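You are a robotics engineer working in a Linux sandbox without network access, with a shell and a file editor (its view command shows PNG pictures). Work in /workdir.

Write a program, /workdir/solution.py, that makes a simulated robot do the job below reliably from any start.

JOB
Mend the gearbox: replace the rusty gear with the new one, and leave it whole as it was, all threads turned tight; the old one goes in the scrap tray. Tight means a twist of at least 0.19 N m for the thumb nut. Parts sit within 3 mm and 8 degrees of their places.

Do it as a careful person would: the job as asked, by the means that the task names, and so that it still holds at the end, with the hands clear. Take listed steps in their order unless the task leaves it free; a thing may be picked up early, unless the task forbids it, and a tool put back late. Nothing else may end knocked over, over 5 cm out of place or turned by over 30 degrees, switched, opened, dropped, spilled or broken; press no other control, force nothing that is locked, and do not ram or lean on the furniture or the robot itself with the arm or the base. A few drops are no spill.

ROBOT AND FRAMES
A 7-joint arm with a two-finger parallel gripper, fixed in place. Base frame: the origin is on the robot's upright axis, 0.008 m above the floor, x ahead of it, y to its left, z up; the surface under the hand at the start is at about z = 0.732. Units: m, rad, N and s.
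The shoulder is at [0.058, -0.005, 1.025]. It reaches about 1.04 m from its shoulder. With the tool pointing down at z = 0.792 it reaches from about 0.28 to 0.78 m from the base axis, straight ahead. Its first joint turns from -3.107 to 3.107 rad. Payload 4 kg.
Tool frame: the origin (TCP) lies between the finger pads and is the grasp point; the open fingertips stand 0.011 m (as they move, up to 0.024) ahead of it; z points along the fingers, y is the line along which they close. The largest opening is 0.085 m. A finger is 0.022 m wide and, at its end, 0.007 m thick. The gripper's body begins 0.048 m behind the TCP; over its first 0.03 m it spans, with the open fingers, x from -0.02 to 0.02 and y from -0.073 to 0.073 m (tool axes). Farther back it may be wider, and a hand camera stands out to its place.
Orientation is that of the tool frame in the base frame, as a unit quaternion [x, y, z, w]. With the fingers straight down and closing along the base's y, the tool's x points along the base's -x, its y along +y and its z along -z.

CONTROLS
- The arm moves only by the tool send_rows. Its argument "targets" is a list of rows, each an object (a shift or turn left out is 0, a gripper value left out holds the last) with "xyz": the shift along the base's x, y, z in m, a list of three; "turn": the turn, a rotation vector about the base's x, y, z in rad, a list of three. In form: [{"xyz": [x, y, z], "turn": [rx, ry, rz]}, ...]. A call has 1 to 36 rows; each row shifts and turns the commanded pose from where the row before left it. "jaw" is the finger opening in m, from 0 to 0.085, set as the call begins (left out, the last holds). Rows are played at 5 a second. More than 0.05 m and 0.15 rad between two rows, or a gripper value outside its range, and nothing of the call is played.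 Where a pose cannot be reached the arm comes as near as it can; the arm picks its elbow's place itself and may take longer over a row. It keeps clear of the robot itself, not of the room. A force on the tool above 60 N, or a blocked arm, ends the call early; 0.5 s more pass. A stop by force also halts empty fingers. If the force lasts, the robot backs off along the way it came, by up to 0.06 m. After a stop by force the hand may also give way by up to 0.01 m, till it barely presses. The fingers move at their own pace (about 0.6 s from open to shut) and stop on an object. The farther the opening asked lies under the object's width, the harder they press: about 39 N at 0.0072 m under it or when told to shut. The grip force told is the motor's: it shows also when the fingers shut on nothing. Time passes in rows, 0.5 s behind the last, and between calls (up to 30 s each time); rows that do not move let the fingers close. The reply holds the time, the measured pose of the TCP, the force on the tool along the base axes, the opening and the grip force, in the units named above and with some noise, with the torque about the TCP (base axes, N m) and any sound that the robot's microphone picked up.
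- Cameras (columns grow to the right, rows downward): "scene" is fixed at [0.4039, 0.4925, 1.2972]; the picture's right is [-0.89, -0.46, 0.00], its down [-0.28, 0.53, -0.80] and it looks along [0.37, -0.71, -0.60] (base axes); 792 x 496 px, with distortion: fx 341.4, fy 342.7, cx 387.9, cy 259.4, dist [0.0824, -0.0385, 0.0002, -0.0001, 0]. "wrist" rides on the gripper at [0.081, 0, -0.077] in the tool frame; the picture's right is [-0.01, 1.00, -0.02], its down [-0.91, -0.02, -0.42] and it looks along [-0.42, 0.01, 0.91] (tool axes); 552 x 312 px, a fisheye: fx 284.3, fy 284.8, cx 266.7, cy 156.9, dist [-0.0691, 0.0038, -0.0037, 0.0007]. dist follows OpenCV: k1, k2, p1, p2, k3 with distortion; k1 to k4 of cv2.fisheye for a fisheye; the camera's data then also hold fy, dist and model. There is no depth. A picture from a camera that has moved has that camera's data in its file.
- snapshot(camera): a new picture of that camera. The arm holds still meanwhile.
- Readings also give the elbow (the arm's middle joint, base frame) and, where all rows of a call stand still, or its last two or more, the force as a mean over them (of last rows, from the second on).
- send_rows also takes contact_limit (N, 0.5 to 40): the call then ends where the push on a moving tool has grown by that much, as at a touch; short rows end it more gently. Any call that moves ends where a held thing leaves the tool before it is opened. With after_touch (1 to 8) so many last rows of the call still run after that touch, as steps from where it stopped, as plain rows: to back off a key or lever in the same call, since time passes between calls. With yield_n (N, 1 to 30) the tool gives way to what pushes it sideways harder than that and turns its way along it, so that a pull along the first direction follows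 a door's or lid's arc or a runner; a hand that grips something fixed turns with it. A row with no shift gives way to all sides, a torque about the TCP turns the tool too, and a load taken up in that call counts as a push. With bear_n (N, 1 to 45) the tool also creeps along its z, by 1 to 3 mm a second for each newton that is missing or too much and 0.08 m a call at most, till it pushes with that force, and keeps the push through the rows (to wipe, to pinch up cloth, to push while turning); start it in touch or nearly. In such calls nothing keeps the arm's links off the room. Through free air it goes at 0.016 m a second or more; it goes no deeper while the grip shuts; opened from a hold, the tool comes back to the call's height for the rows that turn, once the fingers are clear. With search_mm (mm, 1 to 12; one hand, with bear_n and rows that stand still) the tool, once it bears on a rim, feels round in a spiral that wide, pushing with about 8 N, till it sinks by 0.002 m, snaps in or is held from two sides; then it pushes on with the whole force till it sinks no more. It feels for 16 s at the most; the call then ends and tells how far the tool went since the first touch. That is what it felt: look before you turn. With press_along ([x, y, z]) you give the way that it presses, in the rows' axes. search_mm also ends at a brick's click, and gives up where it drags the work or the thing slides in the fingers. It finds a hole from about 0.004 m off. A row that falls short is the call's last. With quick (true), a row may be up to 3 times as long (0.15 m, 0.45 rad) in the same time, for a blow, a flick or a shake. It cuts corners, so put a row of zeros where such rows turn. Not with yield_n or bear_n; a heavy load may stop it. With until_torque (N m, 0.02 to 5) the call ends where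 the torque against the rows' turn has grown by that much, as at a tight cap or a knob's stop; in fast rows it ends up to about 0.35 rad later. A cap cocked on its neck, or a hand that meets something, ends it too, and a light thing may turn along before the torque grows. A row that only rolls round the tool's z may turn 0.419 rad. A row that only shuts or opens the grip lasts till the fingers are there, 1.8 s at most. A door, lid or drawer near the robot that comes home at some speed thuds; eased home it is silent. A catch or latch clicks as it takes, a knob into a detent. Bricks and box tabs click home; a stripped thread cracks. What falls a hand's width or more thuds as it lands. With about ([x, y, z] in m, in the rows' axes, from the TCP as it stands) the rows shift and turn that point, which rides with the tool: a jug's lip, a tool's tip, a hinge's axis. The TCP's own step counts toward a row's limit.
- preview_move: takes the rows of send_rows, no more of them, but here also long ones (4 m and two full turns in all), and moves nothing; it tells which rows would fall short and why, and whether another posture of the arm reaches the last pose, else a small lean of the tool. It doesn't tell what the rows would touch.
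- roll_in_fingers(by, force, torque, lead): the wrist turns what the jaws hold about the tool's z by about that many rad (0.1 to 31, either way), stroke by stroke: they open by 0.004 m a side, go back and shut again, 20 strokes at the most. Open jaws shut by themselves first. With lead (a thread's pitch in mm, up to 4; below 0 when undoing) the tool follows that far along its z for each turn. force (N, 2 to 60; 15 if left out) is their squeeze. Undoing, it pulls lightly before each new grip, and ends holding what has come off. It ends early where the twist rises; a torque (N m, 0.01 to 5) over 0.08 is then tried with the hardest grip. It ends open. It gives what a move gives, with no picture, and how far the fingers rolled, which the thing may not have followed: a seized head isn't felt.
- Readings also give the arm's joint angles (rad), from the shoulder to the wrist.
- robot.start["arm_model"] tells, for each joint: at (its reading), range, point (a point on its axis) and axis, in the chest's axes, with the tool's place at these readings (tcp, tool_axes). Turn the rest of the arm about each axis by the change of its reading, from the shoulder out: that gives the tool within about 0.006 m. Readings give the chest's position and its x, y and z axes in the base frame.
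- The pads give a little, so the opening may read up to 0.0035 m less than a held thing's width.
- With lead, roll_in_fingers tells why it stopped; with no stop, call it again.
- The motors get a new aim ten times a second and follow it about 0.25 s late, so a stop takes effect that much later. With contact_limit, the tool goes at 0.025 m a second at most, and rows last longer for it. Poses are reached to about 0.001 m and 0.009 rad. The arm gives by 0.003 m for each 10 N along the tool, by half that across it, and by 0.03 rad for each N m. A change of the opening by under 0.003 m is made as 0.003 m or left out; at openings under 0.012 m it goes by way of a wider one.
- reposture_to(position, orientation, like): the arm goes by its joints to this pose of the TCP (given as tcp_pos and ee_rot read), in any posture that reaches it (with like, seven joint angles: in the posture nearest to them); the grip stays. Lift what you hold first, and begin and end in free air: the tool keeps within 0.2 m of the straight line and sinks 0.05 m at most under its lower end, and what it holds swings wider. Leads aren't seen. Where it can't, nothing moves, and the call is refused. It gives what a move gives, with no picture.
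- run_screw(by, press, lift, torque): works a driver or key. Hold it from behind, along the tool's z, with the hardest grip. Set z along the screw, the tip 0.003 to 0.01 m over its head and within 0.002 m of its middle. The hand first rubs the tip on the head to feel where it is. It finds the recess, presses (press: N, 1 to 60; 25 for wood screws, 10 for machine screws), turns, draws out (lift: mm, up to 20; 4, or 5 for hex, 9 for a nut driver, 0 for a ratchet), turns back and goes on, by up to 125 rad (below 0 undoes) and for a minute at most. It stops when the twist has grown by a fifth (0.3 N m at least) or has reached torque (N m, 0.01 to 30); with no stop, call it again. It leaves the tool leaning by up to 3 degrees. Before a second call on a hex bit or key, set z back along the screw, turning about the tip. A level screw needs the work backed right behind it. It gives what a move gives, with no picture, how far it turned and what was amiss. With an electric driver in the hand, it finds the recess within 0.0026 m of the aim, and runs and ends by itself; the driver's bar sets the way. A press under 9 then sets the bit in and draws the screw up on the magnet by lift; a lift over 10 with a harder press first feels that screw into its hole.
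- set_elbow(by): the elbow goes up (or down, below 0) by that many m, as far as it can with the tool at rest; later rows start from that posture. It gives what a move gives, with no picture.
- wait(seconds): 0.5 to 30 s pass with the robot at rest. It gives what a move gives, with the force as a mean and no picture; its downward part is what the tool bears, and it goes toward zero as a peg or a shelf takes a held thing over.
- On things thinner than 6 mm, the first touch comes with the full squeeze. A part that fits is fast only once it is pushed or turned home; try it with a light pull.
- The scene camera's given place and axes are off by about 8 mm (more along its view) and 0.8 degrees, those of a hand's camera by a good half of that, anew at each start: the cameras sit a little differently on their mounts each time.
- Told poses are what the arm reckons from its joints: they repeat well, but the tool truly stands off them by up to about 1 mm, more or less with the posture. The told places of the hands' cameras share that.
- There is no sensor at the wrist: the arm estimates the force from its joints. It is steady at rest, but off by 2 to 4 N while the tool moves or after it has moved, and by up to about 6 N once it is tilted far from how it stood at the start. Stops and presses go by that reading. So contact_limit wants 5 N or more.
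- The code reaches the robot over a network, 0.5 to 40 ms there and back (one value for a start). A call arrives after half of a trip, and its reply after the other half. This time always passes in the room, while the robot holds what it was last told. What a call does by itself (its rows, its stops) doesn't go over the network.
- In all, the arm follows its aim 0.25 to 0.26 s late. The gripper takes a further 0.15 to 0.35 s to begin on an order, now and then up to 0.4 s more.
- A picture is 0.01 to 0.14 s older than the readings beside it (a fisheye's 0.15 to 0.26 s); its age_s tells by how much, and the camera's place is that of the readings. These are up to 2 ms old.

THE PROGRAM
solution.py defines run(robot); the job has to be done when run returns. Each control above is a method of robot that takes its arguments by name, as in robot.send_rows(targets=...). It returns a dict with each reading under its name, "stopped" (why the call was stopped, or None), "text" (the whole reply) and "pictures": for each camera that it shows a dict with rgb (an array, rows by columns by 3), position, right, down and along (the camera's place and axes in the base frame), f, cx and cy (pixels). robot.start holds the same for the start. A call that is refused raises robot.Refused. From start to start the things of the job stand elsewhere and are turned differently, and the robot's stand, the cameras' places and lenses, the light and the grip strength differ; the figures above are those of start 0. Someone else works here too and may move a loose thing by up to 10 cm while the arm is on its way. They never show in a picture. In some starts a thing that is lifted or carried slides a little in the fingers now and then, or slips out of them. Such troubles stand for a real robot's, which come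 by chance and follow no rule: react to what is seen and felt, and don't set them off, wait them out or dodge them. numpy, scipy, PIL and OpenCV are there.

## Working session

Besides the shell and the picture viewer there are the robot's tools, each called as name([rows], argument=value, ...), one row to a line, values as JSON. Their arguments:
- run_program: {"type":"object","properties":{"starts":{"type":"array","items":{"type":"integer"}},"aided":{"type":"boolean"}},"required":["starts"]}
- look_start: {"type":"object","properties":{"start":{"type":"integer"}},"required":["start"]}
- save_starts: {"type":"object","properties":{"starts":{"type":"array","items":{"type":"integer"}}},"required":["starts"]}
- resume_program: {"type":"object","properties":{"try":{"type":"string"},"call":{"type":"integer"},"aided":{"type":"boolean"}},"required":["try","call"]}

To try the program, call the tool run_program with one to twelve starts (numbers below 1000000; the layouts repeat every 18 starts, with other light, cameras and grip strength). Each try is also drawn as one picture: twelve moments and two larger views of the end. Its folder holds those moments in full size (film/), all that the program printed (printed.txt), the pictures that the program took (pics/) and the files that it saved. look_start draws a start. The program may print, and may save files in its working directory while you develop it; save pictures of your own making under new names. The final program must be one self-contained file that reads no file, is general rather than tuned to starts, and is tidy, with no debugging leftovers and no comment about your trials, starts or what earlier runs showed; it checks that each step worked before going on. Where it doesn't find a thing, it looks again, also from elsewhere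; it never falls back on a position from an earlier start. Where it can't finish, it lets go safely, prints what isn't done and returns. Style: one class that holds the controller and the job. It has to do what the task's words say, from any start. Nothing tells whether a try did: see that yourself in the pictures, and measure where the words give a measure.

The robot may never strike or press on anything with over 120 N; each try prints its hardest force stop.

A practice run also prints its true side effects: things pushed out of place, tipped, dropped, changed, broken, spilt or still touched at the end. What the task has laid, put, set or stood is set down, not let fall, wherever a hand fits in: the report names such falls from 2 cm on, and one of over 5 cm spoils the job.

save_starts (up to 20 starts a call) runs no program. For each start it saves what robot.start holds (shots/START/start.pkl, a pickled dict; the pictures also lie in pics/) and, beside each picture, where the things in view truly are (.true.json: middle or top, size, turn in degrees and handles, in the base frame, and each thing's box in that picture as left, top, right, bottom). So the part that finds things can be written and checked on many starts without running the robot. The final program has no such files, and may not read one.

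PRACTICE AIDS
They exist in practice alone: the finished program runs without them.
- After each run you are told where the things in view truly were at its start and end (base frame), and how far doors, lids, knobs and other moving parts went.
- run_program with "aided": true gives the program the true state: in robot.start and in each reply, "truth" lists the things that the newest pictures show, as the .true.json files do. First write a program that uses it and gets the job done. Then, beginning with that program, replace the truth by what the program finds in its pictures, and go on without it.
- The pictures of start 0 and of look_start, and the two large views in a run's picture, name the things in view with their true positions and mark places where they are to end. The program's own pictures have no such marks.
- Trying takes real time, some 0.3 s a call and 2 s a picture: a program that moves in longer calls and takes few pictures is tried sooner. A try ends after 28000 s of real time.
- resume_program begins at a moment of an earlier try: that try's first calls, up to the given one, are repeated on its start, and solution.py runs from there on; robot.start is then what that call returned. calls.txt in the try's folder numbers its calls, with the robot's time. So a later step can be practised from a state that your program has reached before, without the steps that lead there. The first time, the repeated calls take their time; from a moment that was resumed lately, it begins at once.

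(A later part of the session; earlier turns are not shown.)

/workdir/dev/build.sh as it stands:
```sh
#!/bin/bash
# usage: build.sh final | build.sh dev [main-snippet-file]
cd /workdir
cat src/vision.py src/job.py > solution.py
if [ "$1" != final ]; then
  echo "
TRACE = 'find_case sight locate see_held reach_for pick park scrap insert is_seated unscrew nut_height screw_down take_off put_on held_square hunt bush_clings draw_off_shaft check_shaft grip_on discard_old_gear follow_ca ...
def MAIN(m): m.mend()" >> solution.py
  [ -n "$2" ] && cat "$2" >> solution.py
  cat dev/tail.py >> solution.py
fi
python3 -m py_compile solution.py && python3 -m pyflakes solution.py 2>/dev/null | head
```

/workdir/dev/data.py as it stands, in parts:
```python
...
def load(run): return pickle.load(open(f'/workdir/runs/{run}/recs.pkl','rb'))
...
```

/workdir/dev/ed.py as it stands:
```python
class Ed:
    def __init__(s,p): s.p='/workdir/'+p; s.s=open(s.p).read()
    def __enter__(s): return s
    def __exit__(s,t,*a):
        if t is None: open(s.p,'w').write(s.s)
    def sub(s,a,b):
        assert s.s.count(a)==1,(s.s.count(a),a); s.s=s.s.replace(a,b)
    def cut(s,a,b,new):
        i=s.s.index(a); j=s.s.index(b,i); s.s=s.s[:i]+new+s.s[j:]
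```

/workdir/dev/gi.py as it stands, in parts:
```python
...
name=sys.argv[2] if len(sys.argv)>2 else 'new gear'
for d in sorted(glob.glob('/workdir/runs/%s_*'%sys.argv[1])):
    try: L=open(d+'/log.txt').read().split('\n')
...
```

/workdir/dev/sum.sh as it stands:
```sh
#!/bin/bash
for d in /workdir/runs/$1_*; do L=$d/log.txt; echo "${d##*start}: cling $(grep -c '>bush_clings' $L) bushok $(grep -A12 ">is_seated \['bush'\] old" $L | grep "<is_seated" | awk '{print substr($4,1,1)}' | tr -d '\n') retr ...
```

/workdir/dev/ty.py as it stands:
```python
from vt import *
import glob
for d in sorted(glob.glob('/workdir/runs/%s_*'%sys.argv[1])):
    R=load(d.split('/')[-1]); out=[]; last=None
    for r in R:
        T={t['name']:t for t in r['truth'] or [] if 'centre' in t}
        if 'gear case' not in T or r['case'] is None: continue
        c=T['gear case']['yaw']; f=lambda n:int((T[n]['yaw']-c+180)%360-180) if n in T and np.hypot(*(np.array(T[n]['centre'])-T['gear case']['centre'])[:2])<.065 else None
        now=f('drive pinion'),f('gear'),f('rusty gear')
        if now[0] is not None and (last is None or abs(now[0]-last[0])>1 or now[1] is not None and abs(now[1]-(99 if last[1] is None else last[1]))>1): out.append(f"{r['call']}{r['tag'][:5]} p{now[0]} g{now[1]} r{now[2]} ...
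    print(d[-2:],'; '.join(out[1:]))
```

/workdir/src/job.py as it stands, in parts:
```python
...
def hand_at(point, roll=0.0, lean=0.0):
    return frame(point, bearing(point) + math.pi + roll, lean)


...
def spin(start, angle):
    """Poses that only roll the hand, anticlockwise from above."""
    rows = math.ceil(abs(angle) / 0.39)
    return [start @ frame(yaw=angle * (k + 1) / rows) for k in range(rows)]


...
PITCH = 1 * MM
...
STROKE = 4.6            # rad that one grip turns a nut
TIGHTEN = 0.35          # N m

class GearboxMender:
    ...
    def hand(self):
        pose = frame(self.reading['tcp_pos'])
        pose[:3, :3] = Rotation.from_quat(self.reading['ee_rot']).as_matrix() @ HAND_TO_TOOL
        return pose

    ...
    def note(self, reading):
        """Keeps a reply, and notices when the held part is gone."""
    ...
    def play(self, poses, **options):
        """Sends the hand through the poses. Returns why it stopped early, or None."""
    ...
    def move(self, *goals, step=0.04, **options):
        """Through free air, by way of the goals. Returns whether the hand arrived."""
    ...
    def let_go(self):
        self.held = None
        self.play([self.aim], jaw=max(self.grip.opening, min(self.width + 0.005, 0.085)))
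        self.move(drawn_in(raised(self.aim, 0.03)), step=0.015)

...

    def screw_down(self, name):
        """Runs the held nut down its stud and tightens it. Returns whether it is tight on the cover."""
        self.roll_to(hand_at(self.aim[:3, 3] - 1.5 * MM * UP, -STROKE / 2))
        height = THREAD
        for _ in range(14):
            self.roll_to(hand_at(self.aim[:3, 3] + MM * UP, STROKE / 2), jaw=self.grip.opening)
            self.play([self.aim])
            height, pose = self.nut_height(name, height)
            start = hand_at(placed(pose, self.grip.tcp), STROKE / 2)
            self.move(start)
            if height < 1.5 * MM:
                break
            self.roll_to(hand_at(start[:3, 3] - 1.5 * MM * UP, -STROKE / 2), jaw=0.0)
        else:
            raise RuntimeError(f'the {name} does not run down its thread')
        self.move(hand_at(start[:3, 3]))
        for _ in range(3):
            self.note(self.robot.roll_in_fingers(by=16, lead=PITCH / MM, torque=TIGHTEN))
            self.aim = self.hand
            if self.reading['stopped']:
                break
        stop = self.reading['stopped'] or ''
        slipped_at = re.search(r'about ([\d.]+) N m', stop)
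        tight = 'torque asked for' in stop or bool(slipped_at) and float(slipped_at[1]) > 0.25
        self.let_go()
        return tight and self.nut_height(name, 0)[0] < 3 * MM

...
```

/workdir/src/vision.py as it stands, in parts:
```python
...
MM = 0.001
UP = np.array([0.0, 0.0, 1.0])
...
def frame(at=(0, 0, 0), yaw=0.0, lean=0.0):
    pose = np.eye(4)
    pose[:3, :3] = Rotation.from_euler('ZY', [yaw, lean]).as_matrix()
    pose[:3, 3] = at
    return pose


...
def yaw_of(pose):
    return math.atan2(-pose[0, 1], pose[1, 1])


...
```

```bash
cd /workdir; for x in "033_start49 279" "033_start52 255" "034_start55 347"; do set -- $x; echo == $1; grep -v ' fit \|snap\|>nut_h' runs/$1/log.txt | awk -F'[[ ]' -v c=$2 '$2>=c-42 && $2<=c' | grep 'search\|contact_limit\|height\|roll \|insert\|in hand' | cut -c1-200; done; sed -n '235,294p' runs/040_start108/calls.txt | awk '{printf "%s:%s:%s ", $1,$2,substr($4,1,4)}'
```

```text
== 033_start49
[237 608]    send 3 {'contact_limit': 6} p [565.1, 198.6, 823.5] aimerr [0.0, 0.0, 0.9] f [-2.0, -1.2, 0.7] tz 0.12 w 0.026 j3,7 -0.079 -0.08 stopped in row 2: TOUCH
[237 608]    <insert True
[241 617]    height 6.07
[246 629]    height 5.15
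[251 642]    height 4.4
[256 655]    height 3.71
[261 667]    height 3.03
[266 680]    height 2.31
[271 692]    height 1.58
[276 705]    height 0.96
[279 729]    roll 0 {'by': 16, 'lead': 1.0, 'torque': 0.35} p [565.1, 198.5, 819.1] aimerr [-0.5, 0.6, 0.2] f [-1.6, 0.9, -1.3] tz 0.04 w 0.0392 j3,7 0.52 -2.731 fingers rolled: 2.897 strokes: 3 stopp
== 033_start52
[213 561]    PLAN first nut 36 roll 0.0 tilt 0.0 pinch [0.0, -0.0, -16.5]
[217 569]    send 10 {'contact_limit': 6} p [567.1, 219.6, 763.5] aimerr [0.1, 0.6, 0.3] f [-0.4, -0.3, 1.1] tz -0.02 w 0.0364 j3,7 -0.052 -0.038 
[219 573]    send 11 {'contact_limit': 9} p [567.2, 219.5, 791.6] aimerr [0.2, 0.5, 0.4] f [1.1, -1.6, -0.3] tz -0.4 w 0.0256 j3,7 -0.054 -0.037 
[219 573]  >insert [] first nut
[221 576]    in hand [0.1, 0.2, -0.6, 0.3, 0.1, 131.8]
[223 580]    send 9 {'contact_limit': 6} p [643.8, 231.9, 815.9] aimerr [0.8, -0.4, 2.2] f [1.1, -2.7, 3.2] tz -0.04 w 0.0256 j3,7 -0.045 -0.017 
[223 580]    <insert True
[227 590]    height 5.88
[232 603]    height 4.87
[237 616]    height 3.79
[242 630]    height 3.49
[247 643]    height 2.55
[252 657]    height 0.72
[255 729]    roll 0 {'by': 16, 'lead': 1.0, 'torque': 0.35} p [643.2, 231.8, 807.3] aimerr [-1.3, 0.3, -2.1] f [0.6, -0.4, -0.2] tz -0.07 w 0.0391 j3,7 -0.178 -0.41 fingers rolled: 12.898 strokes: 7 s
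== 034_start55
[305 793]    send 9 {'contact_limit': 6} p [649.9, -6.2, 820.7] aimerr [0.2, -0.6, 2.6] f [-1.4, -1.2, -1.0] tz 0.04 w 0.0256 j3,7 -0.187 -0.112 stopped in row 9: TOUCH
[305 793]    <insert True
[309 802]    height 6.1
[314 814]    height 5.38
[319 828]    height 4.67
[324 841]    height 3.87
[329 854]    height 3.04
[334 866]    height 2.28
[339 880]    height 1.65
[344 892]    height 0.95
[347 925]    roll 0 {'by': 16, 'lead': 1.0, 'torque': 0.35} p [650.1, -6.1, 812.9] aimerr [-0.3, 0.2, -1.8] f [-1.5, 0.4, -1.6] tz 0.07 w 0.0389 j3,7 -0.225 -0.698 fingers rolled: 3.508 strokes: 4 sto
235:654.9:snap 236:659.3:send 237:659.3:snap 238:663.2:send 239:663.2:snap 240:664.8:send 241:667.1:send 242:668.2:send 243:670.9:send 244:674.8:send 245:674.8:snap 246:676.6:send 247:679.0:send 248:681.7:send 249:686.7:send 250:687.4:send 251:687.4:snap 252:689.0:send 253:694.1:send 254:699.2:send 255:699.9:send 256:699.9:snap 257:701.5:send 258:706.4:send 259:711.5:send 260:712.2:send 261:712.2:snap 262:713.8:send 263:718.9:send 264:723.7:send 265:724.4:send 266:724.4:snap 267:726.0:send 268:730.9:send 269:736.0:send 270:736.7:send 271:736.7:snap 272:738.3:send 273:743.2:send 274:748.2:send 275:748.9:send 276:748.9:snap 277:750.5:send 278:755.5:send 279:760.6:send 280:761.3:send 281:761.3:snap 282:762.9:send 283:767.9:send 284:773.0:send 285:773.8:send 286:773.8:snap 287:775.4:send 288:779.9:send 289:796.7:roll 290:797.6:send 291:799.3:send 292:799.3:snap 293:800.5:send 294:802.2:send 
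```

```bash
cd /workdir; cat > dev/m9.py <<'E'
def MAIN(m):
    here = m.hand[:3, 3]
    def yaw():
        T = [t for t in m.robot.snapshot(camera='wrist')['truth'] if t['name'] == 'thumb nut' and 'centre' in t]
        return min(T, key=lambda t: np.linalg.norm(np.subtract(t['centre'], here)))
    n = yaw(); y0 = n['yaw']; p = np.array(n['centre']) + 0.0195 * UP
    more = lambda: round((y0 - yaw()['yaw'] + 180) % 360 - 180)
    print(m.reading['stopped'], y0)
    for t in (0.4, 0.4, 0.4):
        m.note(m.robot.roll_in_fingers(by=16, lead=1.0, torque=t)); m.aim = m.hand
        print('roll', t, m.reading['t'], m.reading['stopped'], m.reading.get('fingers rolled'), m.reading.get('strokes'), 'dz', round((m.hand[2, 3] - p[2]) * 1e3, 1), 'j7', m.reading['joint angles'][6], 'more', more())
    def ramp(tag, step, k):
        out = []
        for i in range(k):
            m.play([m.aim @ frame(yaw=step)]); t = m.reading['wrist_torque'][2]
            out.append(f"{more()}:{t}")
        print(tag, ' '.join(out))
    m.move(hand_at(p), jaw=0.036); m.play([m.aim], jaw=0.0)
    ramp('ccw', 0.1, 14); ramp('cw', -0.04, 40)
    m.let_go()
E
dev/build.sh dev dev/m9.py
```

```text
(no output)
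```

resume_program(try="040_start108", call=289, aided=true)

```text
start 108: the program ran to its end; ended at 985 s after 119 calls; force stops 0; side effects: none; picture: runs/045_start108/film.png
truly, at the start (base frame, m): gear case middle [0.559, 0.04, 0.763], turned -94.0 degrees; gear middle [0.644, 0.304, 0.75], turned 126.0 degrees; drive pinion middle [0.563, 0.097, 0.772], turned -94.0 degrees; drive slider middle [0.554, -0.025, 0.76], turned -94.0 degrees; gear case cover middle [0.559, 0.045, 0.784], turned -94.0 degrees; thumb nut middle [0.512, 0.084, 0.786], turned -94.0 degrees; thumb nut middle [0.605, -0.004, 0.786], turned -94.0 degrees; scrap tray top [0.555, -0.165, 0.736], turned -88.0 degrees; gear board middle [0.56, 0.378, 0.741], turned -88.0 degrees
truly, at the end (base frame, m): gear case middle [0.559, 0.04, 0.763], turned -94.0 degrees; drive pinion middle [0.563, 0.097, 0.772], turned -94.0 degrees; drive slider middle [0.554, -0.025, 0.76], turned -95.0 degrees; gear case cover middle [0.56, 0.045, 0.784], turned -94.0 degrees; thumb nut middle [0.512, 0.084, 0.786], turned 99.0 degrees; thumb nut middle [0.606, -0.004, 0.786], turned 96.0 degrees; rusty gear middle [0.555, -0.165, 0.745], turned -120.0 degrees; scrap tray top [0.555, -0.165, 0.736], turned -88.0 degrees; scrap tray middle [0.555, -0.165, 0.745], turned -88.0 degrees; gearbox leaflet middle [0.817, 0.033, 0.865], turned -101.0 degrees; green work t-shirt middle [0.672, -0.378, 0.792], its own corners (two of the hem, then the upper outer ends) [[0.709, -0.295, 0.739], [0.69, -0.335, 0.739], [0.63, -0.302, 0.755], [0.647, -0.297, 0.739]], the middle of its top edge [0.664, -0.397, 0.834], 10% lying open; small laundry basket middle [0.668, -0.385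, 0.777], turned -92.0 degrees; gear board middle [0.56, 0.378, 0.741], turned -88.0 degrees
the twist at the wrist rose to the torque asked for 113.0
roll 0.4 852.2 the twist at the wrist rose to the torque asked for 3.735 7 dz -0.1 j7 -0.635 more 19
roll 0.4 894.9 the twist at the wrist rose to the torque asked for 5.76 5 dz -1.6 j7 -0.265 more 21
roll 0.4 937.8 the twist at the wrist rose to the torque asked for 6.493 5 dz -2.4 j7 -0.709 more 23
ccw 23:-0.36 23:-0.27 23:-0.51 21:-0.59 15:-0.66 9:-0.43 3:-0.24 -3:-0.35 -9:-0.3 -15:-0.28 -21:-0.15 -26:-0.26 -32:-0.33 -38:-0.35
cw -36:-0.25 -34:-0.3 -31:-0.32 -29:-0.16 -27:-0.04 -25:-0.08 -22:-0.11 -20:-0.15 -19:-0.2 -16:-0.11 -14:-0.2 -12:-0.29 -10:-0.29 -8:-0.28 -6:-0.05 -4:0.11 -2:-0.03 0:0.0 1:0.05 4:0.01 5:-0.01 7:-0.01 8:-0.03 10:0.01 12:0.22 14:0.26 15:0.4 16:0.38 17:0.14 17:0.19 17:0.22 17:0.23 17:-0.01 17:-0.07 17:-0.12 17:-0.16 17:-0.19 17:0.03 17:0.2 17:0.27
sim 984.7 real 829 calls 119
```

```bash
cd /workdir/dev; python3 - <<'E'
from ed import Ed
with Ed('src/job.py') as e:
    e.sub('TIGHTEN = 0.35          # N m', 'TIGHTEN = 0.4           # N m')
    e.sub('''        self.move(hand_at(start[:3, 3]))
        for _ in range(3):
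            self.note(self.robot.roll_in_fingers(by=16, lead=PITCH / MM, torque=TIGHTEN))
            self.aim = self.hand
            if self.reading['stopped']:
                break
        stop = self.reading['stopped'] or ''
        slipped_at = re.search(r'about ([\\d.]+) N m', stop)
        tight = 'torque asked for' in stop or bool(slipped_at) and float(slipped_at[1]) > 0.25
        self.let_go()
''', '''        tight = self.tighten(start[:3, 3])
        self.let_go()
''')
    e.sub('''    def screw_down(self, name):
''', '''    def tighten(self, point):
        """Turns the nut at the point till it has stopped the hand twice, since one jolt can pass for the twist.
        Returns whether the twist was enough."""
        stops = []
        self.move(hand_at(point))
        for _ in range(4):
            self.note(self.robot.roll_in_fingers(by=16, lead=PITCH / MM, torque=TIGHTEN))
            if self.reading['stopped']:
                stops.append(self.reading['stopped'])
            self.aim, centred = self.hand, frame(point, yaw_of(self.hand))
            self.play([centred] + spin(centred, -self.reading['joint angles'][6]))
            if len(stops) == 2:
                break
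        told = ' '.join(stops)
        return 'torque asked for' in told or any(float(slip) > 0.25 for slip in re.findall(r'about ([\\d.]+) N m', told))

    def screw_down(self, name):
''')
E
cd ..; awk 'length>120' src/*.py; dev/build.sh dev; grep -n 'def tighten' -A40 src/job.py | head -50
```

```text
772:    def tighten(self, point):
773-        """Turns the nut at the point till it has stopped the hand twice, since one jolt can pass for the twist.
774-        Returns whether the twist was enough."""
775-        stops = []
776-        self.move(hand_at(point))
777-        for _ in range(4):
778-            self.note(self.robot.roll_in_fingers(by=16, lead=PITCH / MM, torque=TIGHTEN))
779-            if self.reading['stopped']:
780-                stops.append(self.reading['stopped'])
781-            self.aim, centred = self.hand, frame(point, yaw_of(self.hand))
782-            self.play([centred] + spin(centred, -self.reading['joint angles'][6]))
783-            if len(stops) == 2:
784-                break
785-        told = ' '.join(stops)
786-        return 'torque asked for' in told or any(float(slip) > 0.25 for slip in re.findall(r'about ([\d.]+) N m', told))
787-
788-    def screw_down(self, name):
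789-        """Runs the held nut down its stud and tightens it. Returns whether it is tight on the cover."""
790-        self.roll_to(hand_at(self.aim[:3, 3] - 1.5 * MM * UP, -STROKE / 2))
791-        height = THREAD
792-        for _ in range(14):
793-            self.roll_to(hand_at(self.aim[:3, 3] + MM * UP, STROKE / 2), jaw=self.grip.opening)
794-            self.play([self.aim])
795-            height, pose = self.nut_height(name, height)
796-            start = hand_at(placed(pose, self.grip.tcp), STROKE / 2)
797-            self.move(start)
798-            if height < 1.5 * MM:
799-                break
800-            self.roll_to(hand_at(start[:3, 3] - 1.5 * MM * UP, -STROKE / 2), jaw=0.0)
801-        else:
802-            raise RuntimeError(f'the {name} does not run down its thread')
803-        tight = self.tighten(start[:3, 3])
804-        self.let_go()
805-        return tight and self.nut_height(name, 0)[0] < 3 * MM
806-
807-    # ------------------------------------------------------------------------------------------ the steps
808-
809-    def persist(self, step):
810-        """Repeats a step until it says that it is done; a part that slips out is fetched again."""
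811-        for attempt in range(14):
812-            try:
```

run_program(starts=[89,90,91,92,93,94,95,96,97,98,99,108], aided=true)

```text
start 89: the program ran to its end; ended at 1057 s after 371 calls; force stops 0; side effects: none; picture: runs/046_start89/film.png
truly, at the start (base frame, m): gear case middle [0.69, 0.044, 0.779], turned -48.0 degrees; gear middle [0.755, 0.297, 0.766], turned 152.0 degrees; drive pinion middle [0.651, 0.085, 0.788], turned -48.0 degrees; drive slider middle [0.734, -0.004, 0.775], turned -48.0 degrees; gear case cover middle [0.686, 0.047, 0.8], turned -48.0 degrees; thumb nut middle [0.626, 0.039, 0.802], turned -48.0 degrees; thumb nut middle [0.754, 0.048, 0.802], turned -48.0 degrees; scrap tray top [0.741, -0.189, 0.752], turned -115.0 degrees; scrap tray middle [0.741, -0.189, 0.761], turned -115.0 degrees
truly, at the end (base frame, m): gear case middle [0.69, 0.043, 0.779], turned -48.0 degrees; drive pinion middle [0.651, 0.085, 0.788], turned -48.0 degrees; drive slider middle [0.734, -0.005, 0.775], turned -48.0 degrees; slider wiper middle [0.735, -0.006, 0.783], turned -48.0 degrees; gear case cover middle [0.686, 0.048, 0.8], turned -48.0 degrees; thumb nut middle [0.626, 0.039, 0.802], turned 55.0 degrees; thumb nut middle [0.754, 0.048, 0.802], turned 143.0 degrees; rusty gear middle [0.739, -0.189, 0.761], turned -64.0 degrees; scrap tray top [0.741, -0.189, 0.752], turned -115.0 degrees; scrap tray middle [0.741, -0.189, 0.761], turned -115.0 degrees; gearbox leaflet middle [0.996, 0.171, 0.881], turned -94.0 degrees; gear board middle [0.761, 0.379, 0.757], turned -91.0 degrees
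truly, parts that move: brown shipping carton back bottom flap turns from 90 (shut) to 0 (open) degrees: 0 at the start, 0 to 0 on the way, 0 at the end
The gearbox is mended.
sim 1056.6 real 2276 calls 371

start 90: the program ran to its end; ended at 844 s after 317 calls; force stops 0; side effects: none; picture: runs/046_start90/film.png
truly, at the start (base frame, m): gear case middle [0.559, 0.04, 0.763], turned -94.0 degrees; gear middle [0.644, 0.304, 0.75], turned 126.0 degrees; drive pinion middle [0.563, 0.097, 0.772], turned -94.0 degrees; drive slider middle [0.554, -0.025, 0.76], turned -94.0 degrees; slider wiper middle [0.553, -0.027, 0.767], turned -94.0 degrees; gear case cover middle [0.559, 0.045, 0.784], turned -94.0 degrees; thumb nut middle [0.512, 0.084, 0.786], turned -94.0 degrees; thumb nut middle [0.605, -0.004, 0.786], turned -94.0 degrees; scrap tray top [0.555, -0.165, 0.736], turned -88.0 degrees; scrap tray middle [0.555, -0.165, 0.745], turned -88.0 degrees; gearbox leaflet middle [0.817, 0.033, 0.865], turned -101.0 degrees; green work t-shirt middle [0.672, -0.378, 0.792], its own corners (two of the hem, then the upper outer ends) [[0.709, -0.295, 0.739], [0.69, -0.335, 0.739], [0.63, -0.302, 0.755], [0.647, -0.297, 0.739]], the middle of its top edge [0.664, -0.397, 0.834], 10% lying open; small laundry basket middle [0.668, -0.385, 0.777], turned -92.0 degrees
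truly, at the end (base frame, m): gear case middle [0.558, 0.04, 0.763], turned -94.0 degrees; drive pinion middle [0.563, 0.097, 0.772], turned -94.0 degrees; drive slider middle [0.554, -0.025, 0.76], turned -95.0 degrees; gear case cover middle [0.558, 0.045, 0.784], turned -94.0 degrees; thumb nut middle [0.512, 0.084, 0.786], turned 92.0 degrees; thumb nut middle [0.605, -0.004, 0.786], turned 92.0 degrees; rusty gear middle [0.556, -0.164, 0.745], turned -121.0 degrees; scrap tray top [0.555, -0.165, 0.736], turned -88.0 degrees; gearbox leaflet middle [0.817, 0.033, 0.865], turned -101.0 degrees; scrap tray middle [0.555, -0.165, 0.745], turned -88.0 degrees; green work t-shirt middle [0.672, -0.378, 0.792], its own corners (two of the hem, then the upper outer ends) [[0.709, -0.295, 0.739], [0.69, -0.335, 0.739], [0.63, -0.302, 0.755], [0.647, -0.297, 0.739]], the middle of its top edge [0.664, -0.397, 0.834], 10% lying open; small laundry basket middle [0.668, -0.385, 0.777], turned -92.0 degrees; gear board middle [0.56, 0.378, 0.741], turned -88.0 degrees
The gearbox is mended.
sim 844.5 real 1997 calls 317

start 91: the program ran to its end; ended at 1007 s after 334 calls; force stops 0; side effects: none; picture: runs/046_start91/film.png
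truly, at the start (base frame, m): gear case middle [0.66, 0.058, 0.773], turned -150.0 degrees; gear middle [0.657, 0.329, 0.76], turned -141.0 degrees; drive pinion middle [0.71, 0.086, 0.782], turned -150.0 degrees; drive slider middle [0.604, 0.026, 0.769], turned -150.0 degrees; slider wiper middle [0.602, 0.025, 0.776], turned -150.0 degrees; gear case cover middle [0.664, 0.06, 0.794], turned -150.0 degrees; thumb nut middle [0.67, 0.121, 0.796], turned -150.0 degrees; thumb nut middle [0.65, -0.005, 0.796], turned -150.0 degrees; scrap tray top [0.705, -0.147, 0.746], turned -110.0 degrees
truly, at the end (base frame, m): gear case middle [0.66, 0.058, 0.773], turned -150.0 degrees; drive pinion middle [0.709, 0.087, 0.782], turned -149.0 degrees; drive slider middle [0.604, 0.026, 0.769], turned -150.0 degrees; slider wiper middle [0.602, 0.025, 0.776], turned -150.0 degrees; gear case cover middle [0.665, 0.06, 0.794], turned -150.0 degrees; thumb nut middle [0.669, 0.122, 0.796], turned -9.0 degrees; thumb nut middle [0.65, -0.005, 0.796], turned 44.0 degrees; rusty gear middle [0.707, -0.147, 0.755], turned -175.0 degrees; scrap tray top [0.705, -0.147, 0.746], turned -110.0 degrees; scrap tray middle [0.705, -0.147, 0.755], turned -110.0 degrees; gearbox leaflet middle [0.933, 0.154, 0.875], turned -85.0 degrees; green work t-shirt middle [0.748, -0.38, 0.802], its own corners (two of the hem, then the upper outer ends) [[0.788, -0.298, 0.749], [0.768, -0.337, 0.749], [0.708, -0.302, 0.765], [0.725, -0.297, 0.748]], the middle of its top edge [0.739, -0.398, 0.843], 10% lying open; gear board middle [0.667, 0.367, 0.751], turned -90.0 degrees; small laundry basket middle [0.744, -0.386, 0.787], turned -94.0 degrees
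The gearbox is mended.
sim 1007.4 real 2464 calls 334

start 92: the program ran to its end; ended at 1254 s after 423 calls; force stops 0; side effects: none; picture: runs/046_start92/film.png
truly, at the start (base frame, m): gear case middle [0.694, 0.112, 0.762], turned -61.0 degrees; gear middle [0.738, 0.36, 0.75], turned 97.0 degrees; drive pinion middle [0.667, 0.162, 0.771], turned -61.0 degrees; drive slider middle [0.726, 0.055, 0.759], turned -61.0 degrees; gear case cover middle [0.692, 0.116, 0.783], turned -61.0 degrees; thumb nut middle [0.631, 0.123, 0.785], turned -61.0 degrees; thumb nut middle [0.757, 0.101, 0.785], turned -61.0 degrees; scrap tray top [0.847, -0.072, 0.736], turned -121.0 degrees
truly, at the end (base frame, m): gear case middle [0.694, 0.112, 0.762], turned -61.0 degrees; drive pinion middle [0.667, 0.162, 0.771], turned -61.0 degrees; drive slider middle [0.726, 0.055, 0.759], turned -61.0 degrees; slider wiper middle [0.726, 0.053, 0.766], turned -61.0 degrees; gear case cover middle [0.691, 0.116, 0.783], turned -61.0 degrees; thumb nut middle [0.631, 0.123, 0.785], turned 31.0 degrees; thumb nut middle [0.757, 0.101, 0.785], turned -123.0 degrees; rusty gear middle [0.835, -0.071, 0.745], turned -76.0 degrees; scrap tray top [0.847, -0.072, 0.736], turned -121.0 degrees; scrap tray middle [0.847, -0.072, 0.744], turned -121.0 degrees; gearbox leaflet middle [0.974, 0.269, 0.865], turned -75.0 degrees; gear board middle [0.703, 0.44, 0.74], turned -89.0 degrees
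truly, parts that move: brown shipping carton back bottom flap turns from 90 (shut) to 0 (open) degrees: 0 at the start, 0 to 0 on the way, 0 at the end; brown shipping carton right bottom flap turns from 90 (shut) to 0 (open) degrees: -0 at the start, -0 to -0 on the way, -0 at the end
the second nut slipped out of the fingers
The gearbox is mended.
sim 1254.1 real 2516 calls 423

start 93: the program ran to its end; ended at 1022 s after 345 calls; force stops 0; side effects: none; picture: runs/046_start93/film.png
truly, at the start (base frame, m): gear case middle [0.706, 0.119, 0.768], turned -54.0 degrees; gear middle [0.665, 0.309, 0.756], turned 149.0 degrees; drive pinion middle [0.673, 0.165, 0.777], turned -54.0 degrees; drive slider middle [0.744, 0.066, 0.765], turned -54.0 degrees; gear case cover middle [0.703, 0.123, 0.789], turned -54.0 degrees; thumb nut middle [0.642, 0.123, 0.791], turned -54.0 degrees; thumb nut middle [0.77, 0.116, 0.791], turned -54.0 degrees; scrap tray top [0.757, -0.103, 0.742], turned -71.0 degrees
truly, at the end (base frame, m): gear case middle [0.706, 0.119, 0.768], turned -55.0 degrees; drive pinion middle [0.673, 0.166, 0.777], turned -55.0 degrees; drive slider middle [0.744, 0.066, 0.765], turned -54.0 degrees; slider wiper middle [0.745, 0.065, 0.772], turned -54.0 degrees; gear case cover middle [0.704, 0.124, 0.789], turned -54.0 degrees; thumb nut middle [0.642, 0.123, 0.791], turned 45.0 degrees; thumb nut middle [0.77, 0.116, 0.791], turned 130.0 degrees; rusty gear middle [0.757, -0.103, 0.751], turned -71.0 degrees; scrap tray top [0.757, -0.103, 0.742], turned -71.0 degrees; scrap tray middle [0.757, -0.103, 0.75], turned -71.0 degrees; gearbox leaflet middle [0.93, 0.162, 0.87], turned -88.0 degrees; gear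 board middle [0.655, 0.419, 0.746], turned -80.0 degrees
the rod slipped out of the fingers
The gearbox is mended.
sim 1022.2 real 2244 calls 345

start 94: the program ran to its end; ended at 880 s after 311 calls; force stops 0; side effects: none; picture: runs/046_start94/film.png
truly, at the start (base frame, m): gear case middle [0.471, 0.311, 0.772], turned -70.0 degrees; gear middle [0.52, 0.527, 0.759], turned 170.0 degrees; drive pinion middle [0.452, 0.365, 0.781], turned -70.0 degrees; drive slider middle [0.493, 0.25, 0.768], turned -70.0 degrees; gear case cover middle [0.469, 0.316, 0.793], turned -70.0 degrees; thumb nut middle [0.41, 0.332, 0.795], turned -70.0 degrees; thumb nut middle [0.532, 0.291, 0.795], turned -70.0 degrees; scrap tray top [0.636, 0.024, 0.745], turned -90.0 degrees
truly, at the end (base frame, m): gear case middle [0.471, 0.311, 0.772], turned -70.0 degrees; drive pinion middle [0.452, 0.364, 0.781], turned -70.0 degrees; drive slider middle [0.493, 0.25, 0.768], turned -70.0 degrees; gear case cover middle [0.47, 0.316, 0.793], turned -70.0 degrees; thumb nut middle [0.41, 0.332, 0.795], turned 118.0 degrees; thumb nut middle [0.532, 0.29, 0.795], turned 115.0 degrees; rusty gear middle [0.637, 0.024, 0.754], turned -109.0 degrees; scrap tray top [0.636, 0.024, 0.745], turned -90.0 degrees; gearbox leaflet middle [0.822, 0.396, 0.874], turned -90.0 degrees; scrap tray middle [0.636, 0.024, 0.754], turned -90.0 degrees; gear board middle [0.522, 0.583, 0.75], turned -93.0 degrees
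The gearbox is mended.
sim 880.0 real 2140 calls 311

start 95: the program ran to its end; ended at 1072 s after 376 calls; force stops 0; side effects: none; picture: runs/046_start95/film.png
truly, at the start (base frame, m): gear case middle [0.629, 0.26, 0.772], turned -50.0 degrees; gear middle [0.685, 0.55, 0.76], turned -46.0 degrees; drive pinion middle [0.593, 0.304, 0.781], turned -50.0 degrees; drive slider middle [0.671, 0.211, 0.769], turned -50.0 degrees; gear case cover middle [0.626, 0.264, 0.793], turned -50.0 degrees; thumb nut middle [0.565, 0.259, 0.795], turned -50.0 degrees; thumb nut middle [0.693, 0.262, 0.795], turned -50.0 degrees; scrap tray top [0.724, -0.007, 0.746], turned -91.0 degrees
truly, at the end (base frame, m): gear case middle [0.629, 0.26, 0.772], turned -50.0 degrees; drive pinion middle [0.592, 0.304, 0.781], turned -51.0 degrees; drive slider middle [0.671, 0.211, 0.769], turned -50.0 degrees; slider wiper middle [0.672, 0.209, 0.776], turned -50.0 degrees; gear case cover middle [0.626, 0.264, 0.793], turned -50.0 degrees; thumb nut middle [0.565, 0.259, 0.795], turned 46.0 degrees; thumb nut middle [0.693, 0.262, 0.795], turned 137.0 degrees; rusty gear middle [0.725, -0.006, 0.755], turned -74.0 degrees; scrap tray top [0.724, -0.007, 0.746], turned -91.0 degrees; scrap tray middle [0.724, -0.007, 0.754], turned -91.0 degrees; gearbox leaflet middle [0.944, 0.332, 0.875], turned -91.0 degrees; gear board middle [0.672, 0.541, 0.75], turned -75.0 degrees
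the new gear slipped out of the fingers
The gearbox is mended.
sim 1072.2 real 2406 calls 376

start 96: the program ran to its end; ended at 935 s after 317 calls; force stops 0; side effects: none; picture: runs/046_start96/film.png
truly, at the start (base frame, m): gear case middle [0.666, 0.039, 0.777], turned -85.0 degrees; gear middle [0.727, 0.242, 0.764], turned 175.0 degrees; drive pinion middle [0.66, 0.096, 0.786], turned -85.0 degrees; drive slider middle [0.672, -0.025, 0.773], turned -85.0 degrees; gear case cover middle [0.665, 0.044, 0.798], turned -85.0 degrees; thumb nut middle [0.612, 0.075, 0.8], turned -85.0 degrees; thumb nut middle [0.719, 0.004, 0.8], turned -85.0 degrees; scrap tray top [0.722, -0.194, 0.75], turned -89.0 degrees
truly, at the end (base frame, m): gear case middle [0.666, 0.04, 0.777], turned -85.0 degrees; drive pinion middle [0.66, 0.096, 0.786], turned -85.0 degrees; drive slider middle [0.672, -0.025, 0.773], turned -84.0 degrees; slider wiper middle [0.672, -0.027, 0.781], turned -84.0 degrees; gear case cover middle [0.665, 0.045, 0.798], turned -84.0 degrees; thumb nut middle [0.612, 0.075, 0.8], turned 98.0 degrees; thumb nut middle [0.719, 0.004, 0.8], turned 107.0 degrees; rusty gear middle [0.724, -0.191, 0.759], turned -106.0 degrees; scrap tray top [0.722, -0.194, 0.75], turned -89.0 degrees; scrap tray middle [0.722, -0.194, 0.759], turned -89.0 degrees; gearbox leaflet middle [1.002, 0.066, 0.879], turned -88.0 degrees; gear board middle [0.739, 0.322, 0.755], turned -92.0 degrees
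The gearbox is mended.
sim 934.7 real 2195 calls 317

start 97: the program ran to its end; ended at 1071 s after 345 calls; force stops 0; side effects: none; picture: runs/046_start97/film.png
truly, at the start (base frame, m): gear case middle [0.61, -0.047, 0.777], turned -88.0 degrees; gear middle [0.79, 0.196, 0.755], turned 145.0 degrees; drive pinion middle [0.609, 0.009, 0.786], turned -88.0 degrees; drive slider middle [0.612, -0.112, 0.773], turned -88.0 degrees; slider wiper middle [0.612, -0.114, 0.781], turned -88.0 degrees; gear case cover middle [0.61, -0.042, 0.798], turned -88.0 degrees; thumb nut middle [0.559, -0.009, 0.8], turned -88.0 degrees; thumb nut middle [0.662, -0.086, 0.8], turned -88.0 degrees; scrap tray top [0.686, -0.253, 0.75], turned -125.0 degrees; scrap tray middle [0.686, -0.253, 0.759], turned -125.0 degrees; green work t-shirt middle [0.744, -0.488, 0.806], its own corners (two of the hem, then the upper outer ends) [[0.787, -0.409, 0.753], [0.765, -0.447, 0.753], [0.708, -0.409, 0.769], [0.725, -0.405, 0.752]], the middle of its top edge [0.734, -0.506, 0.848], 10% lying open; small laundry basket middle [0.739, -0.495, 0.791], turned -97.0 degrees
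truly, at the end (base frame, m): gear case middle [0.61, -0.047, 0.777], turned -88.0 degrees; drive pinion middle [0.609, 0.01, 0.786], turned -82.0 degrees; drive slider middle [0.612, -0.112, 0.773], turned -89.0 degrees; slider wiper middle [0.612, -0.114, 0.781], turned -89.0 degrees; gear case cover middle [0.61, -0.041, 0.798], turned -88.0 degrees; thumb nut middle [0.559, -0.009, 0.8], turned 95.0 degrees; thumb nut middle [0.661, -0.086, 0.8], turned 95.0 degrees; rusty gear middle [0.686, -0.254, 0.759], turned -104.0 degrees; scrap tray top [0.686, -0.253, 0.75], turned -125.0 degrees; scrap tray middle [0.686, -0.253, 0.759], turned -125.0 degrees; gearbox leaflet middle [0.926, 0.015, 0.879], turned -97.0 degrees; gear board middle [0.656, 0.298, 0.755], turned -128.0 degrees
The gearbox is mended.
sim 1071.2 real 2502 calls 345

start 98: the program ran to its end; ended at 988 s after 334 calls; force stops 0; side effects: none; picture: runs/046_start98/film.png
truly, at the start (base frame, m): gear case middle [0.66, 0.015, 0.771], turned -137.0 degrees; gear middle [0.794, 0.255, 0.759], turned 37.0 degrees; drive slider middle [0.613, -0.029, 0.768], turned -137.0 degrees; slider wiper middle [0.611, -0.031, 0.775], turned -137.0 degrees; gear case cover middle [0.664, 0.019, 0.792], turned -137.0 degrees; thumb nut middle [0.655, 0.079, 0.794], turned -137.0 degrees; thumb nut middle [0.665, -0.049, 0.794], turned -137.0 degrees; scrap tray top [0.746, -0.215, 0.745], turned -111.0 degrees; scrap tray middle [0.746, -0.215, 0.753], turned -111.0 degrees
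truly, at the end (base frame, m): gear case middle [0.66, 0.015, 0.771], turned -137.0 degrees; drive pinion middle [0.702, 0.054, 0.78], turned -137.0 degrees; drive slider middle [0.613, -0.029, 0.768], turned -137.0 degrees; gear case cover middle [0.664, 0.019, 0.792], turned -137.0 degrees; thumb nut middle [0.655, 0.079, 0.794], turned 54.0 degrees; thumb nut middle [0.665, -0.049, 0.794], turned 51.0 degrees; rusty gear middle [0.739, -0.212, 0.754], turned -163.0 degrees; scrap tray top [0.746, -0.215, 0.745], turned -111.0 degrees; scrap tray middle [0.746, -0.215, 0.753], turned -111.0 degrees; gearbox leaflet middle [0.962, 0.035, 0.874], turned -99.0 degrees; gear board middle [0.709, 0.322, 0.749], turned -83.0 degrees
The gearbox is mended.
sim 987.7 real 2230 calls 334

start 99: the program ran to its end; ended at 946 s after 303 calls; force stops 0; side effects: none; picture: runs/046_start99/film.png
truly, at the start (base frame, m): gear case middle [0.603, 0.05, 0.766], turned -36.0 degrees; gear middle [0.696, 0.294, 0.754], turned -52.0 degrees; drive pinion middle [0.557, 0.083, 0.775], turned -36.0 degrees; drive slider middle [0.655, 0.011, 0.763], turned -36.0 degrees; gear case cover middle [0.599, 0.053, 0.787], turned -36.0 degrees; thumb nut middle [0.541, 0.033, 0.789], turned -36.0 degrees; thumb nut middle [0.665, 0.066, 0.789], turned -36.0 degrees; scrap tray top [0.646, -0.202, 0.74], turned -82.0 degrees; gear board middle [0.659, 0.333, 0.744], turned -88.0 degrees
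truly, at the end (base frame, m): gear case middle [0.603, 0.049, 0.766], turned -36.0 degrees; drive pinion middle [0.557, 0.083, 0.775], turned -32.0 degrees; drive slider middle [0.655, 0.011, 0.763], turned -36.0 degrees; slider wiper middle [0.657, 0.01, 0.77], turned -36.0 degrees; gear case cover middle [0.599, 0.052, 0.787], turned -36.0 degrees; thumb nut middle [0.541, 0.033, 0.789], turned -31.0 degrees; thumb nut middle [0.665, 0.066, 0.789], turned 155.0 degrees; rusty gear middle [0.646, -0.203, 0.749], turned -55.0 degrees; scrap tray top [0.646, -0.202, 0.74], turned -82.0 degrees; gearbox leaflet middle [0.927, -0.008, 0.868], turned -80.0 degrees; scrap tray middle [0.646, -0.202, 0.748], turned -82.0 degrees; gear board middle [0.659, 0.333, 0.744], turned -88.0 degrees
truly, parts that move: brown shipping carton left wall turns from 90 (shut) to 0 (open) degrees: 2 at the start, 2 to 2 on the way, 2 at the end; brown shipping carton left top flap turns from 90 (shut) to 0 (open) degrees: 0 at the start, 0 to 0 on the way, 0 at the end; brown shipping carton back wall turns from 90 (shut) to 0 (open) degrees: 178 at the start, 178 to 178 on the way, 178 at the end; brown shipping carton back top flap turns from 90 (shut) to 0 (open) degrees: 0 at the start, 0 to 0 on the way, 0 at the end; brown shipping carton left bottom flap turns from 90 (shut) to 0 (open) degrees: 0 at the start, 0 to 0 on the way, 0 at the end; brown shipping carton back bottom flap turns from 90 (shut) to 0 (open) degrees: 0 at the start, 0 to 0 on the way, 0 at the end; brown shipping carton front bottom flap turns from 90 (shut) to 0 (open) degrees: 0 at the start, 0 to 0 on the way, 0 at the end
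The gearbox is mended.
sim 945.9 real 2241 calls 303

start 108: the program ran to its end; ended at 903 s after 327 calls; force stops 0; side effects: none; picture: runs/046_start108/film.png
truly, at the start (base frame, m): gear case middle [0.559, 0.04, 0.763], turned -94.0 degrees; gear middle [0.644, 0.304, 0.75], turned 126.0 degrees; drive pinion middle [0.563, 0.097, 0.772], turned -94.0 degrees; drive slider middle [0.554, -0.025, 0.76], turned -94.0 degrees; gear case cover middle [0.559, 0.045, 0.784], turned -94.0 degrees; thumb nut middle [0.512, 0.084, 0.786], turned -94.0 degrees; thumb nut middle [0.605, -0.004, 0.786], turned -94.0 degrees; scrap tray top [0.555, -0.165, 0.736], turned -88.0 degrees; gear board middle [0.56, 0.378, 0.741], turned -88.0 degrees
truly, at the end (base frame, m): gear case middle [0.559, 0.04, 0.763], turned -95.0 degrees; drive pinion middle [0.563, 0.097, 0.772], turned -85.0 degrees; drive slider middle [0.554, -0.024, 0.76], turned -95.0 degrees; gear case cover middle [0.559, 0.045, 0.784], turned -95.0 degrees; thumb nut middle [0.512, 0.084, 0.786], turned 94.0 degrees; thumb nut middle [0.605, -0.004, 0.786], turned 93.0 degrees; rusty gear middle [0.555, -0.166, 0.745], turned -121.0 degrees; scrap tray top [0.555, -0.165, 0.736], turned -88.0 degrees; gearbox leaflet middle [0.817, 0.033, 0.865], turned -101.0 degrees; scrap tray middle [0.555, -0.165, 0.745], turned -88.0 degrees; green work t-shirt middle [0.672, -0.378, 0.792], its own corners (two of the hem, then the upper outer ends) [[0.709, -0.295, 0.739], [0.69, -0.335, 0.739], [0.63, -0.302, 0.755], [0.647, -0.297, 0.739]], the middle of its top edge [0.664, -0.397, 0.834], 10% lying open; small laundry basket middle [0.668, -0.385, 0.777], turned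 -92.0 degrees; gear board middle [0.56, 0.378, 0.741], turned -88.0 degrees
The gearbox is mended.
sim 902.8 real 2228 calls 327
```

```bash
cd /workdir; dev/build.sh final; cp src/job.py dev/job_046.py; cd dev; cat > ny.py <<'E'
from vt import *
import glob,re
for d in sorted(sum([glob.glob('/workdir/runs/%s_*'%a) for a in sys.argv[1:]],[])):
    R=load(d.split('/')[-1]); log=open(d+'/log.txt').readlines(); out=[]
    def nn(r,p):
        n=[t for t in r['truth'] or [] if 'centre' in t and t['name']=='thumb nut' and np.hypot(*(np.array(t['centre'])-p)[:2])<.02]
        return n[0]['yaw'] if n else np.nan
    for c in [int(l[1:].split()[0]) for l in log if '<screw_down' in l]:
        a=[r for r in R if r['call']<=c][-1]; b=[r for r in R if r['call']<c and r['tag']=='insert'][-1]; p=b['tcp_pos']
        later=[y for y in (nn(r,p) for r in R if r['call']>=c) if y==y]
        rolls=[re.search(r"rolled: ([.0-9]*)",l)[1][:4]+('T' if 'asked' in l else 'S' if 'slip' in l else '-') for l in log if ' roll ' in l and 'lead' in l and b['call']<int(l[1:].split()[0])<=c]
        out.append(f"{(nn(b,p)-nn(a,p))%360:3.0f} last seen {(nn(b,p)-later[-1])%360:3.0f} {' '.join(rolls):18}")
    print(d[-11:],' | '.join(out), [l[l.index('heard'):][:20] for l in log if 'heard' in l])
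E
python3 ny.py 046; cd ..; dev/sum.sh 046; python3 dev/gi.py 046; cd dev; python3 ty.py 046; cat gi.py q.py
```

```text
46_start108  25 last seen  25 7.92T 0.29T        |  25 last seen  25 2.89T 0.36T        []
046_start89  22 last seen  22 8.02T 0.38T        |  21 last seen  21 4.06T 0.01T        []
046_start90  23 last seen  23 3.00T 0.01T        |  25 last seen  25 3.7T 0.19T         []
046_start91  70 last seen  70 3.47T 4.31- 1.36T  |  20 last seen  20 12.0T 0.17T        []
046_start92  25 last seen  25 3.52T 0.03T        |  24 last seen  24 3.47T 4.18T        []
046_start93  23 last seen  23 8.02T 0.19T        |  23 last seen  23 9.07T 0.29T        []
046_start94  26 last seen  26 7.94T 3.50T        |  24 last seen  24 8.02T 0.38T        []
046_start95  22 last seen  22 8.02T 0.01T        |  25 last seen  25 3.45T 0.01T        []
046_start96  28 last seen  28 3.54T 10.7- 0.03T  |  25 last seen  25 3.19T 0.01T        []
046_start97  28 last seen  27 8.20T 1.16T        |  28 last seen  28 7.48- 2.98T 3.50T  []
046_start98  24 last seen  24 3.35T 1.15T        |  25 last seen  25 9.96T 0.03T        []
046_start99  26 last seen  26 12.4T 1.57T        |  19 last seen  19 12.7T 0.36T        []
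108: cling 3 bushok T retry 0 hunt 0 notsq 0 search 3 mesh 1 liftF 1 seatF 0 tight T T T T 
89: cling 2 bushok T retry 3 hunt 2 notsq 2 search 0 mesh 0 liftF 0 seatF 0 tight T T T T 
90: cling 3 bushok T retry 0 hunt 0 notsq 0 search 0 mesh 0 liftF 1 seatF 0 tight T T T T 
91: cling 5 bushok T retry 1 hunt 0 notsq 1 search 0 mesh 0 liftF 1 seatF 0 tight T T T T 
92: cling 2 bushok T retry 4 hunt 7 notsq 1 search 1 mesh 0 liftF 1 seatF 0 tight T T T T 
93: cling 3 bushok T retry 2 hunt 1 notsq 1 search 0 mesh 0 liftF 0 seatF 0 tight T T T T 
94: cling 3 bushok T retry 0 hunt 0 notsq 0 search 0 mesh 0 liftF 2 seatF 1 tight T T T T 
95: cling 6 bushok T retry 2 hunt 2 notsq 2 search 2 mesh 0 liftF 2 seatF 0 tight T T T T 
96: cling 2 bushok T retry 0 hunt 0 notsq 0 search 0 mesh 0 liftF 1 seatF 0 tight T T T T 
97: cling 3 bushok T retry 1 hunt 0 notsq 1 search 0 mesh 2 liftF 0 seatF 0 tight T T T T 
98: cling 5 bushok T retry 1 hunt 0 notsq 1 search 0 mesh 0 liftF 0 seatF 0 tight T T T T 
99: cling 3 bushok T retry 0 hunt 0 notsq 0 search 1 mesh 1 liftF 0 seatF 0 tight T T T T 
08 yaw -94.6 inhand [-0.6, -0.0, 1.6] firstgap 19.9 first err [-0.8  0. ] final-goal [-0.4  0.4] F [-0.2 -0. ] gap -0.4
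89 yaw -47.6 inhand [-0.4, -0.8, 1.6] firstgap -0.5 first err [ 0.  -0.3] final-goal [ 0.  -0.3] F [ 0.1 -1.1] gap -0.5
90 yaw -94.5 inhand [0.6, -0.1, 1.6] firstgap 0.4 first err [-0.5  0.1] final-goal [-0.5  0.1] F [-1.3  0.3] gap 0.4
91 yaw -150.7 inhand [0.5, 0.0, 1.5] firstgap -0.3 first err [0.  0.4] final-goal [0.  0.4] F [-1.9 -0.7] gap -0.3
92 yaw -61.6 inhand [1.9, -0.2, 1.5] firstgap -0.3 first err [ 0.5 -0.1] final-goal [ 0.5 -0.1] F [3.4 1.1] gap -0.3
93 yaw -54.7 inhand [1.2, 0.2, 1.5] firstgap -0.1 first err [0.1 0.1] final-goal [0.1 0.1] F [-0.8 -0.9] gap -0.1
94 yaw -70.2 inhand [1.2, 0.0, 1.5] firstgap -0.3 first err [0.6 0.2] final-goal [0.6 0.2] F [ 0.7 -0.7] gap -0.3
95 yaw -50.1 inhand [-0.8, -0.5, 1.4] firstgap 15.9 first err [-0.3  0.5] final-goal [-0.2 -0.2] F [-1.   0.1] gap 0.4
96 yaw -84.3 inhand [0.7, 0.2, 1.5] firstgap 0.1 first err [ 0.1 -0. ] final-goal [ 0.1 -0. ] F [-0.6 -0.7] gap 0.1
97 yaw -88.3 inhand [0.9, 0.2, 1.5] firstgap 9.2 first err [-0.3 -0.3] final-goal [1.  0.5] F [-1.5 -2.3] gap -0.2
98 yaw -137.4 inhand [0.4, 0.1, 1.7] firstgap -0.6 first err [-0.5 -0.1] final-goal [-0.5 -0.1] F [-2.2 -0.9] gap -0.6
99 yaw -36.5 inhand [-0.2, 0.4, 1.6] firstgap 18.5 first err [-0.  -0.8] final-goal [1.1 0.2] F [-1.3 -2.2] gap -0.3
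08 155inser p0 g-1; 178put_o p9 g-2
89 173inser p0 g0
90 155inser p0 g-1
91 159inser p0 g0
92 259inser p0 g0
93 155inser p0 g0
94 159inser p0 g1; 183put_o p0 g-1
95 215inser p0 g3; 217inser p0 g0; 243put_o p-1 g2
96 153inser p0 g0
97 173inser p0 g-1; 181inser p2 g-1; 188put_o p6 g-1
98 177inser p0 g0
99 157inser p0 g0; 168put_o p5 g0
import re,sys,glob,math,numpy as np
name=sys.argv[2] if len(sys.argv)>2 else 'new gear'
for d in sorted(glob.glob('/workdir/runs/%s_*'%sys.argv[1])):
    try: L=open(d+'/log.txt').read().split('\n')
    except: continue
    yaw=[float(re.search(r'\] (-?[\d.]+) mount',l)[1]) for l in L if '   case [' in l][0]
    i=[k for k,l in enumerate(L) if '>insert [] '+name in l]
    if not i: continue
    i=i[-1]; j=next(k for k in range(i,len(L)) if '<insert' in L[k] or '!insert' in L[k])
    ih=None; first=None
    for l in L[i:j]:
        if 'in hand' in l and first is None: ih=eval(l[l.index('hand')+5:])
        if 'contact_limit' in l:
            p=np.array(eval(re.search(r' p (\[.*?\])',l)[1])); e=np.array(eval(re.search(r'aimerr (\[.*?\])',l)[1])); f=np.array(eval(re.search(r' f (\[.*?\])',l)[1])); j7=float(re.search(r'j3,7 \S+ (\S+)',l)[1])
            if first is None: first=(p,e)
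    if first is None: continue
    c,s=math.cos(math.radians(yaw)),math.sin(math.radians(yaw)); R=np.array([[c,s],[-s,c]])
    goal=first[0]-first[1]
    print(d[-2:],'yaw',yaw,'inhand',ih[:3],'firstgap',round(first[1][2]-2,1),'first err',(R@first[1][:2]).round(1),'final-goal',(R@(p-goal)[:2]).round(1),'F',(R@f[:2]).round(1),'gap',round(e[2]-2,1))
import re,sys,glob,collections,numpy as np
Q=collections.defaultdict(list)
for pat in sys.argv[1:]:
  for d in sorted(glob.glob(f'/workdir/runs/{pat}_*')):
    ctx=None; cur={}
    def close():
        for k,v in cur.items(): Q[(ctx,k)].append((v[-1] if ctx=='reach_for' else max(v),d[-11:].replace('_start','/')+':'+call0))
        cur.clear()
    for l in open(d+'/log.txt'):
        m=re.search(r'^\[(\d+).*?>(\w+)',l)
        if m and m[2]!='grip_on': close(); ctx=m[2]; call0=m[1]
        m=re.search(r'fit (\w+) \d q ([\d.]+)',l)
        if m: cur.setdefault(m[1],[]).append(float(m[2]))
    close()
for k in sorted(Q):
    v=sorted(Q[k]); print(*k,len(v),'med',np.median([a for a,_ in v]).round(2),' '.join(f'{a}@{b}' for a,b in v[:3]))
```

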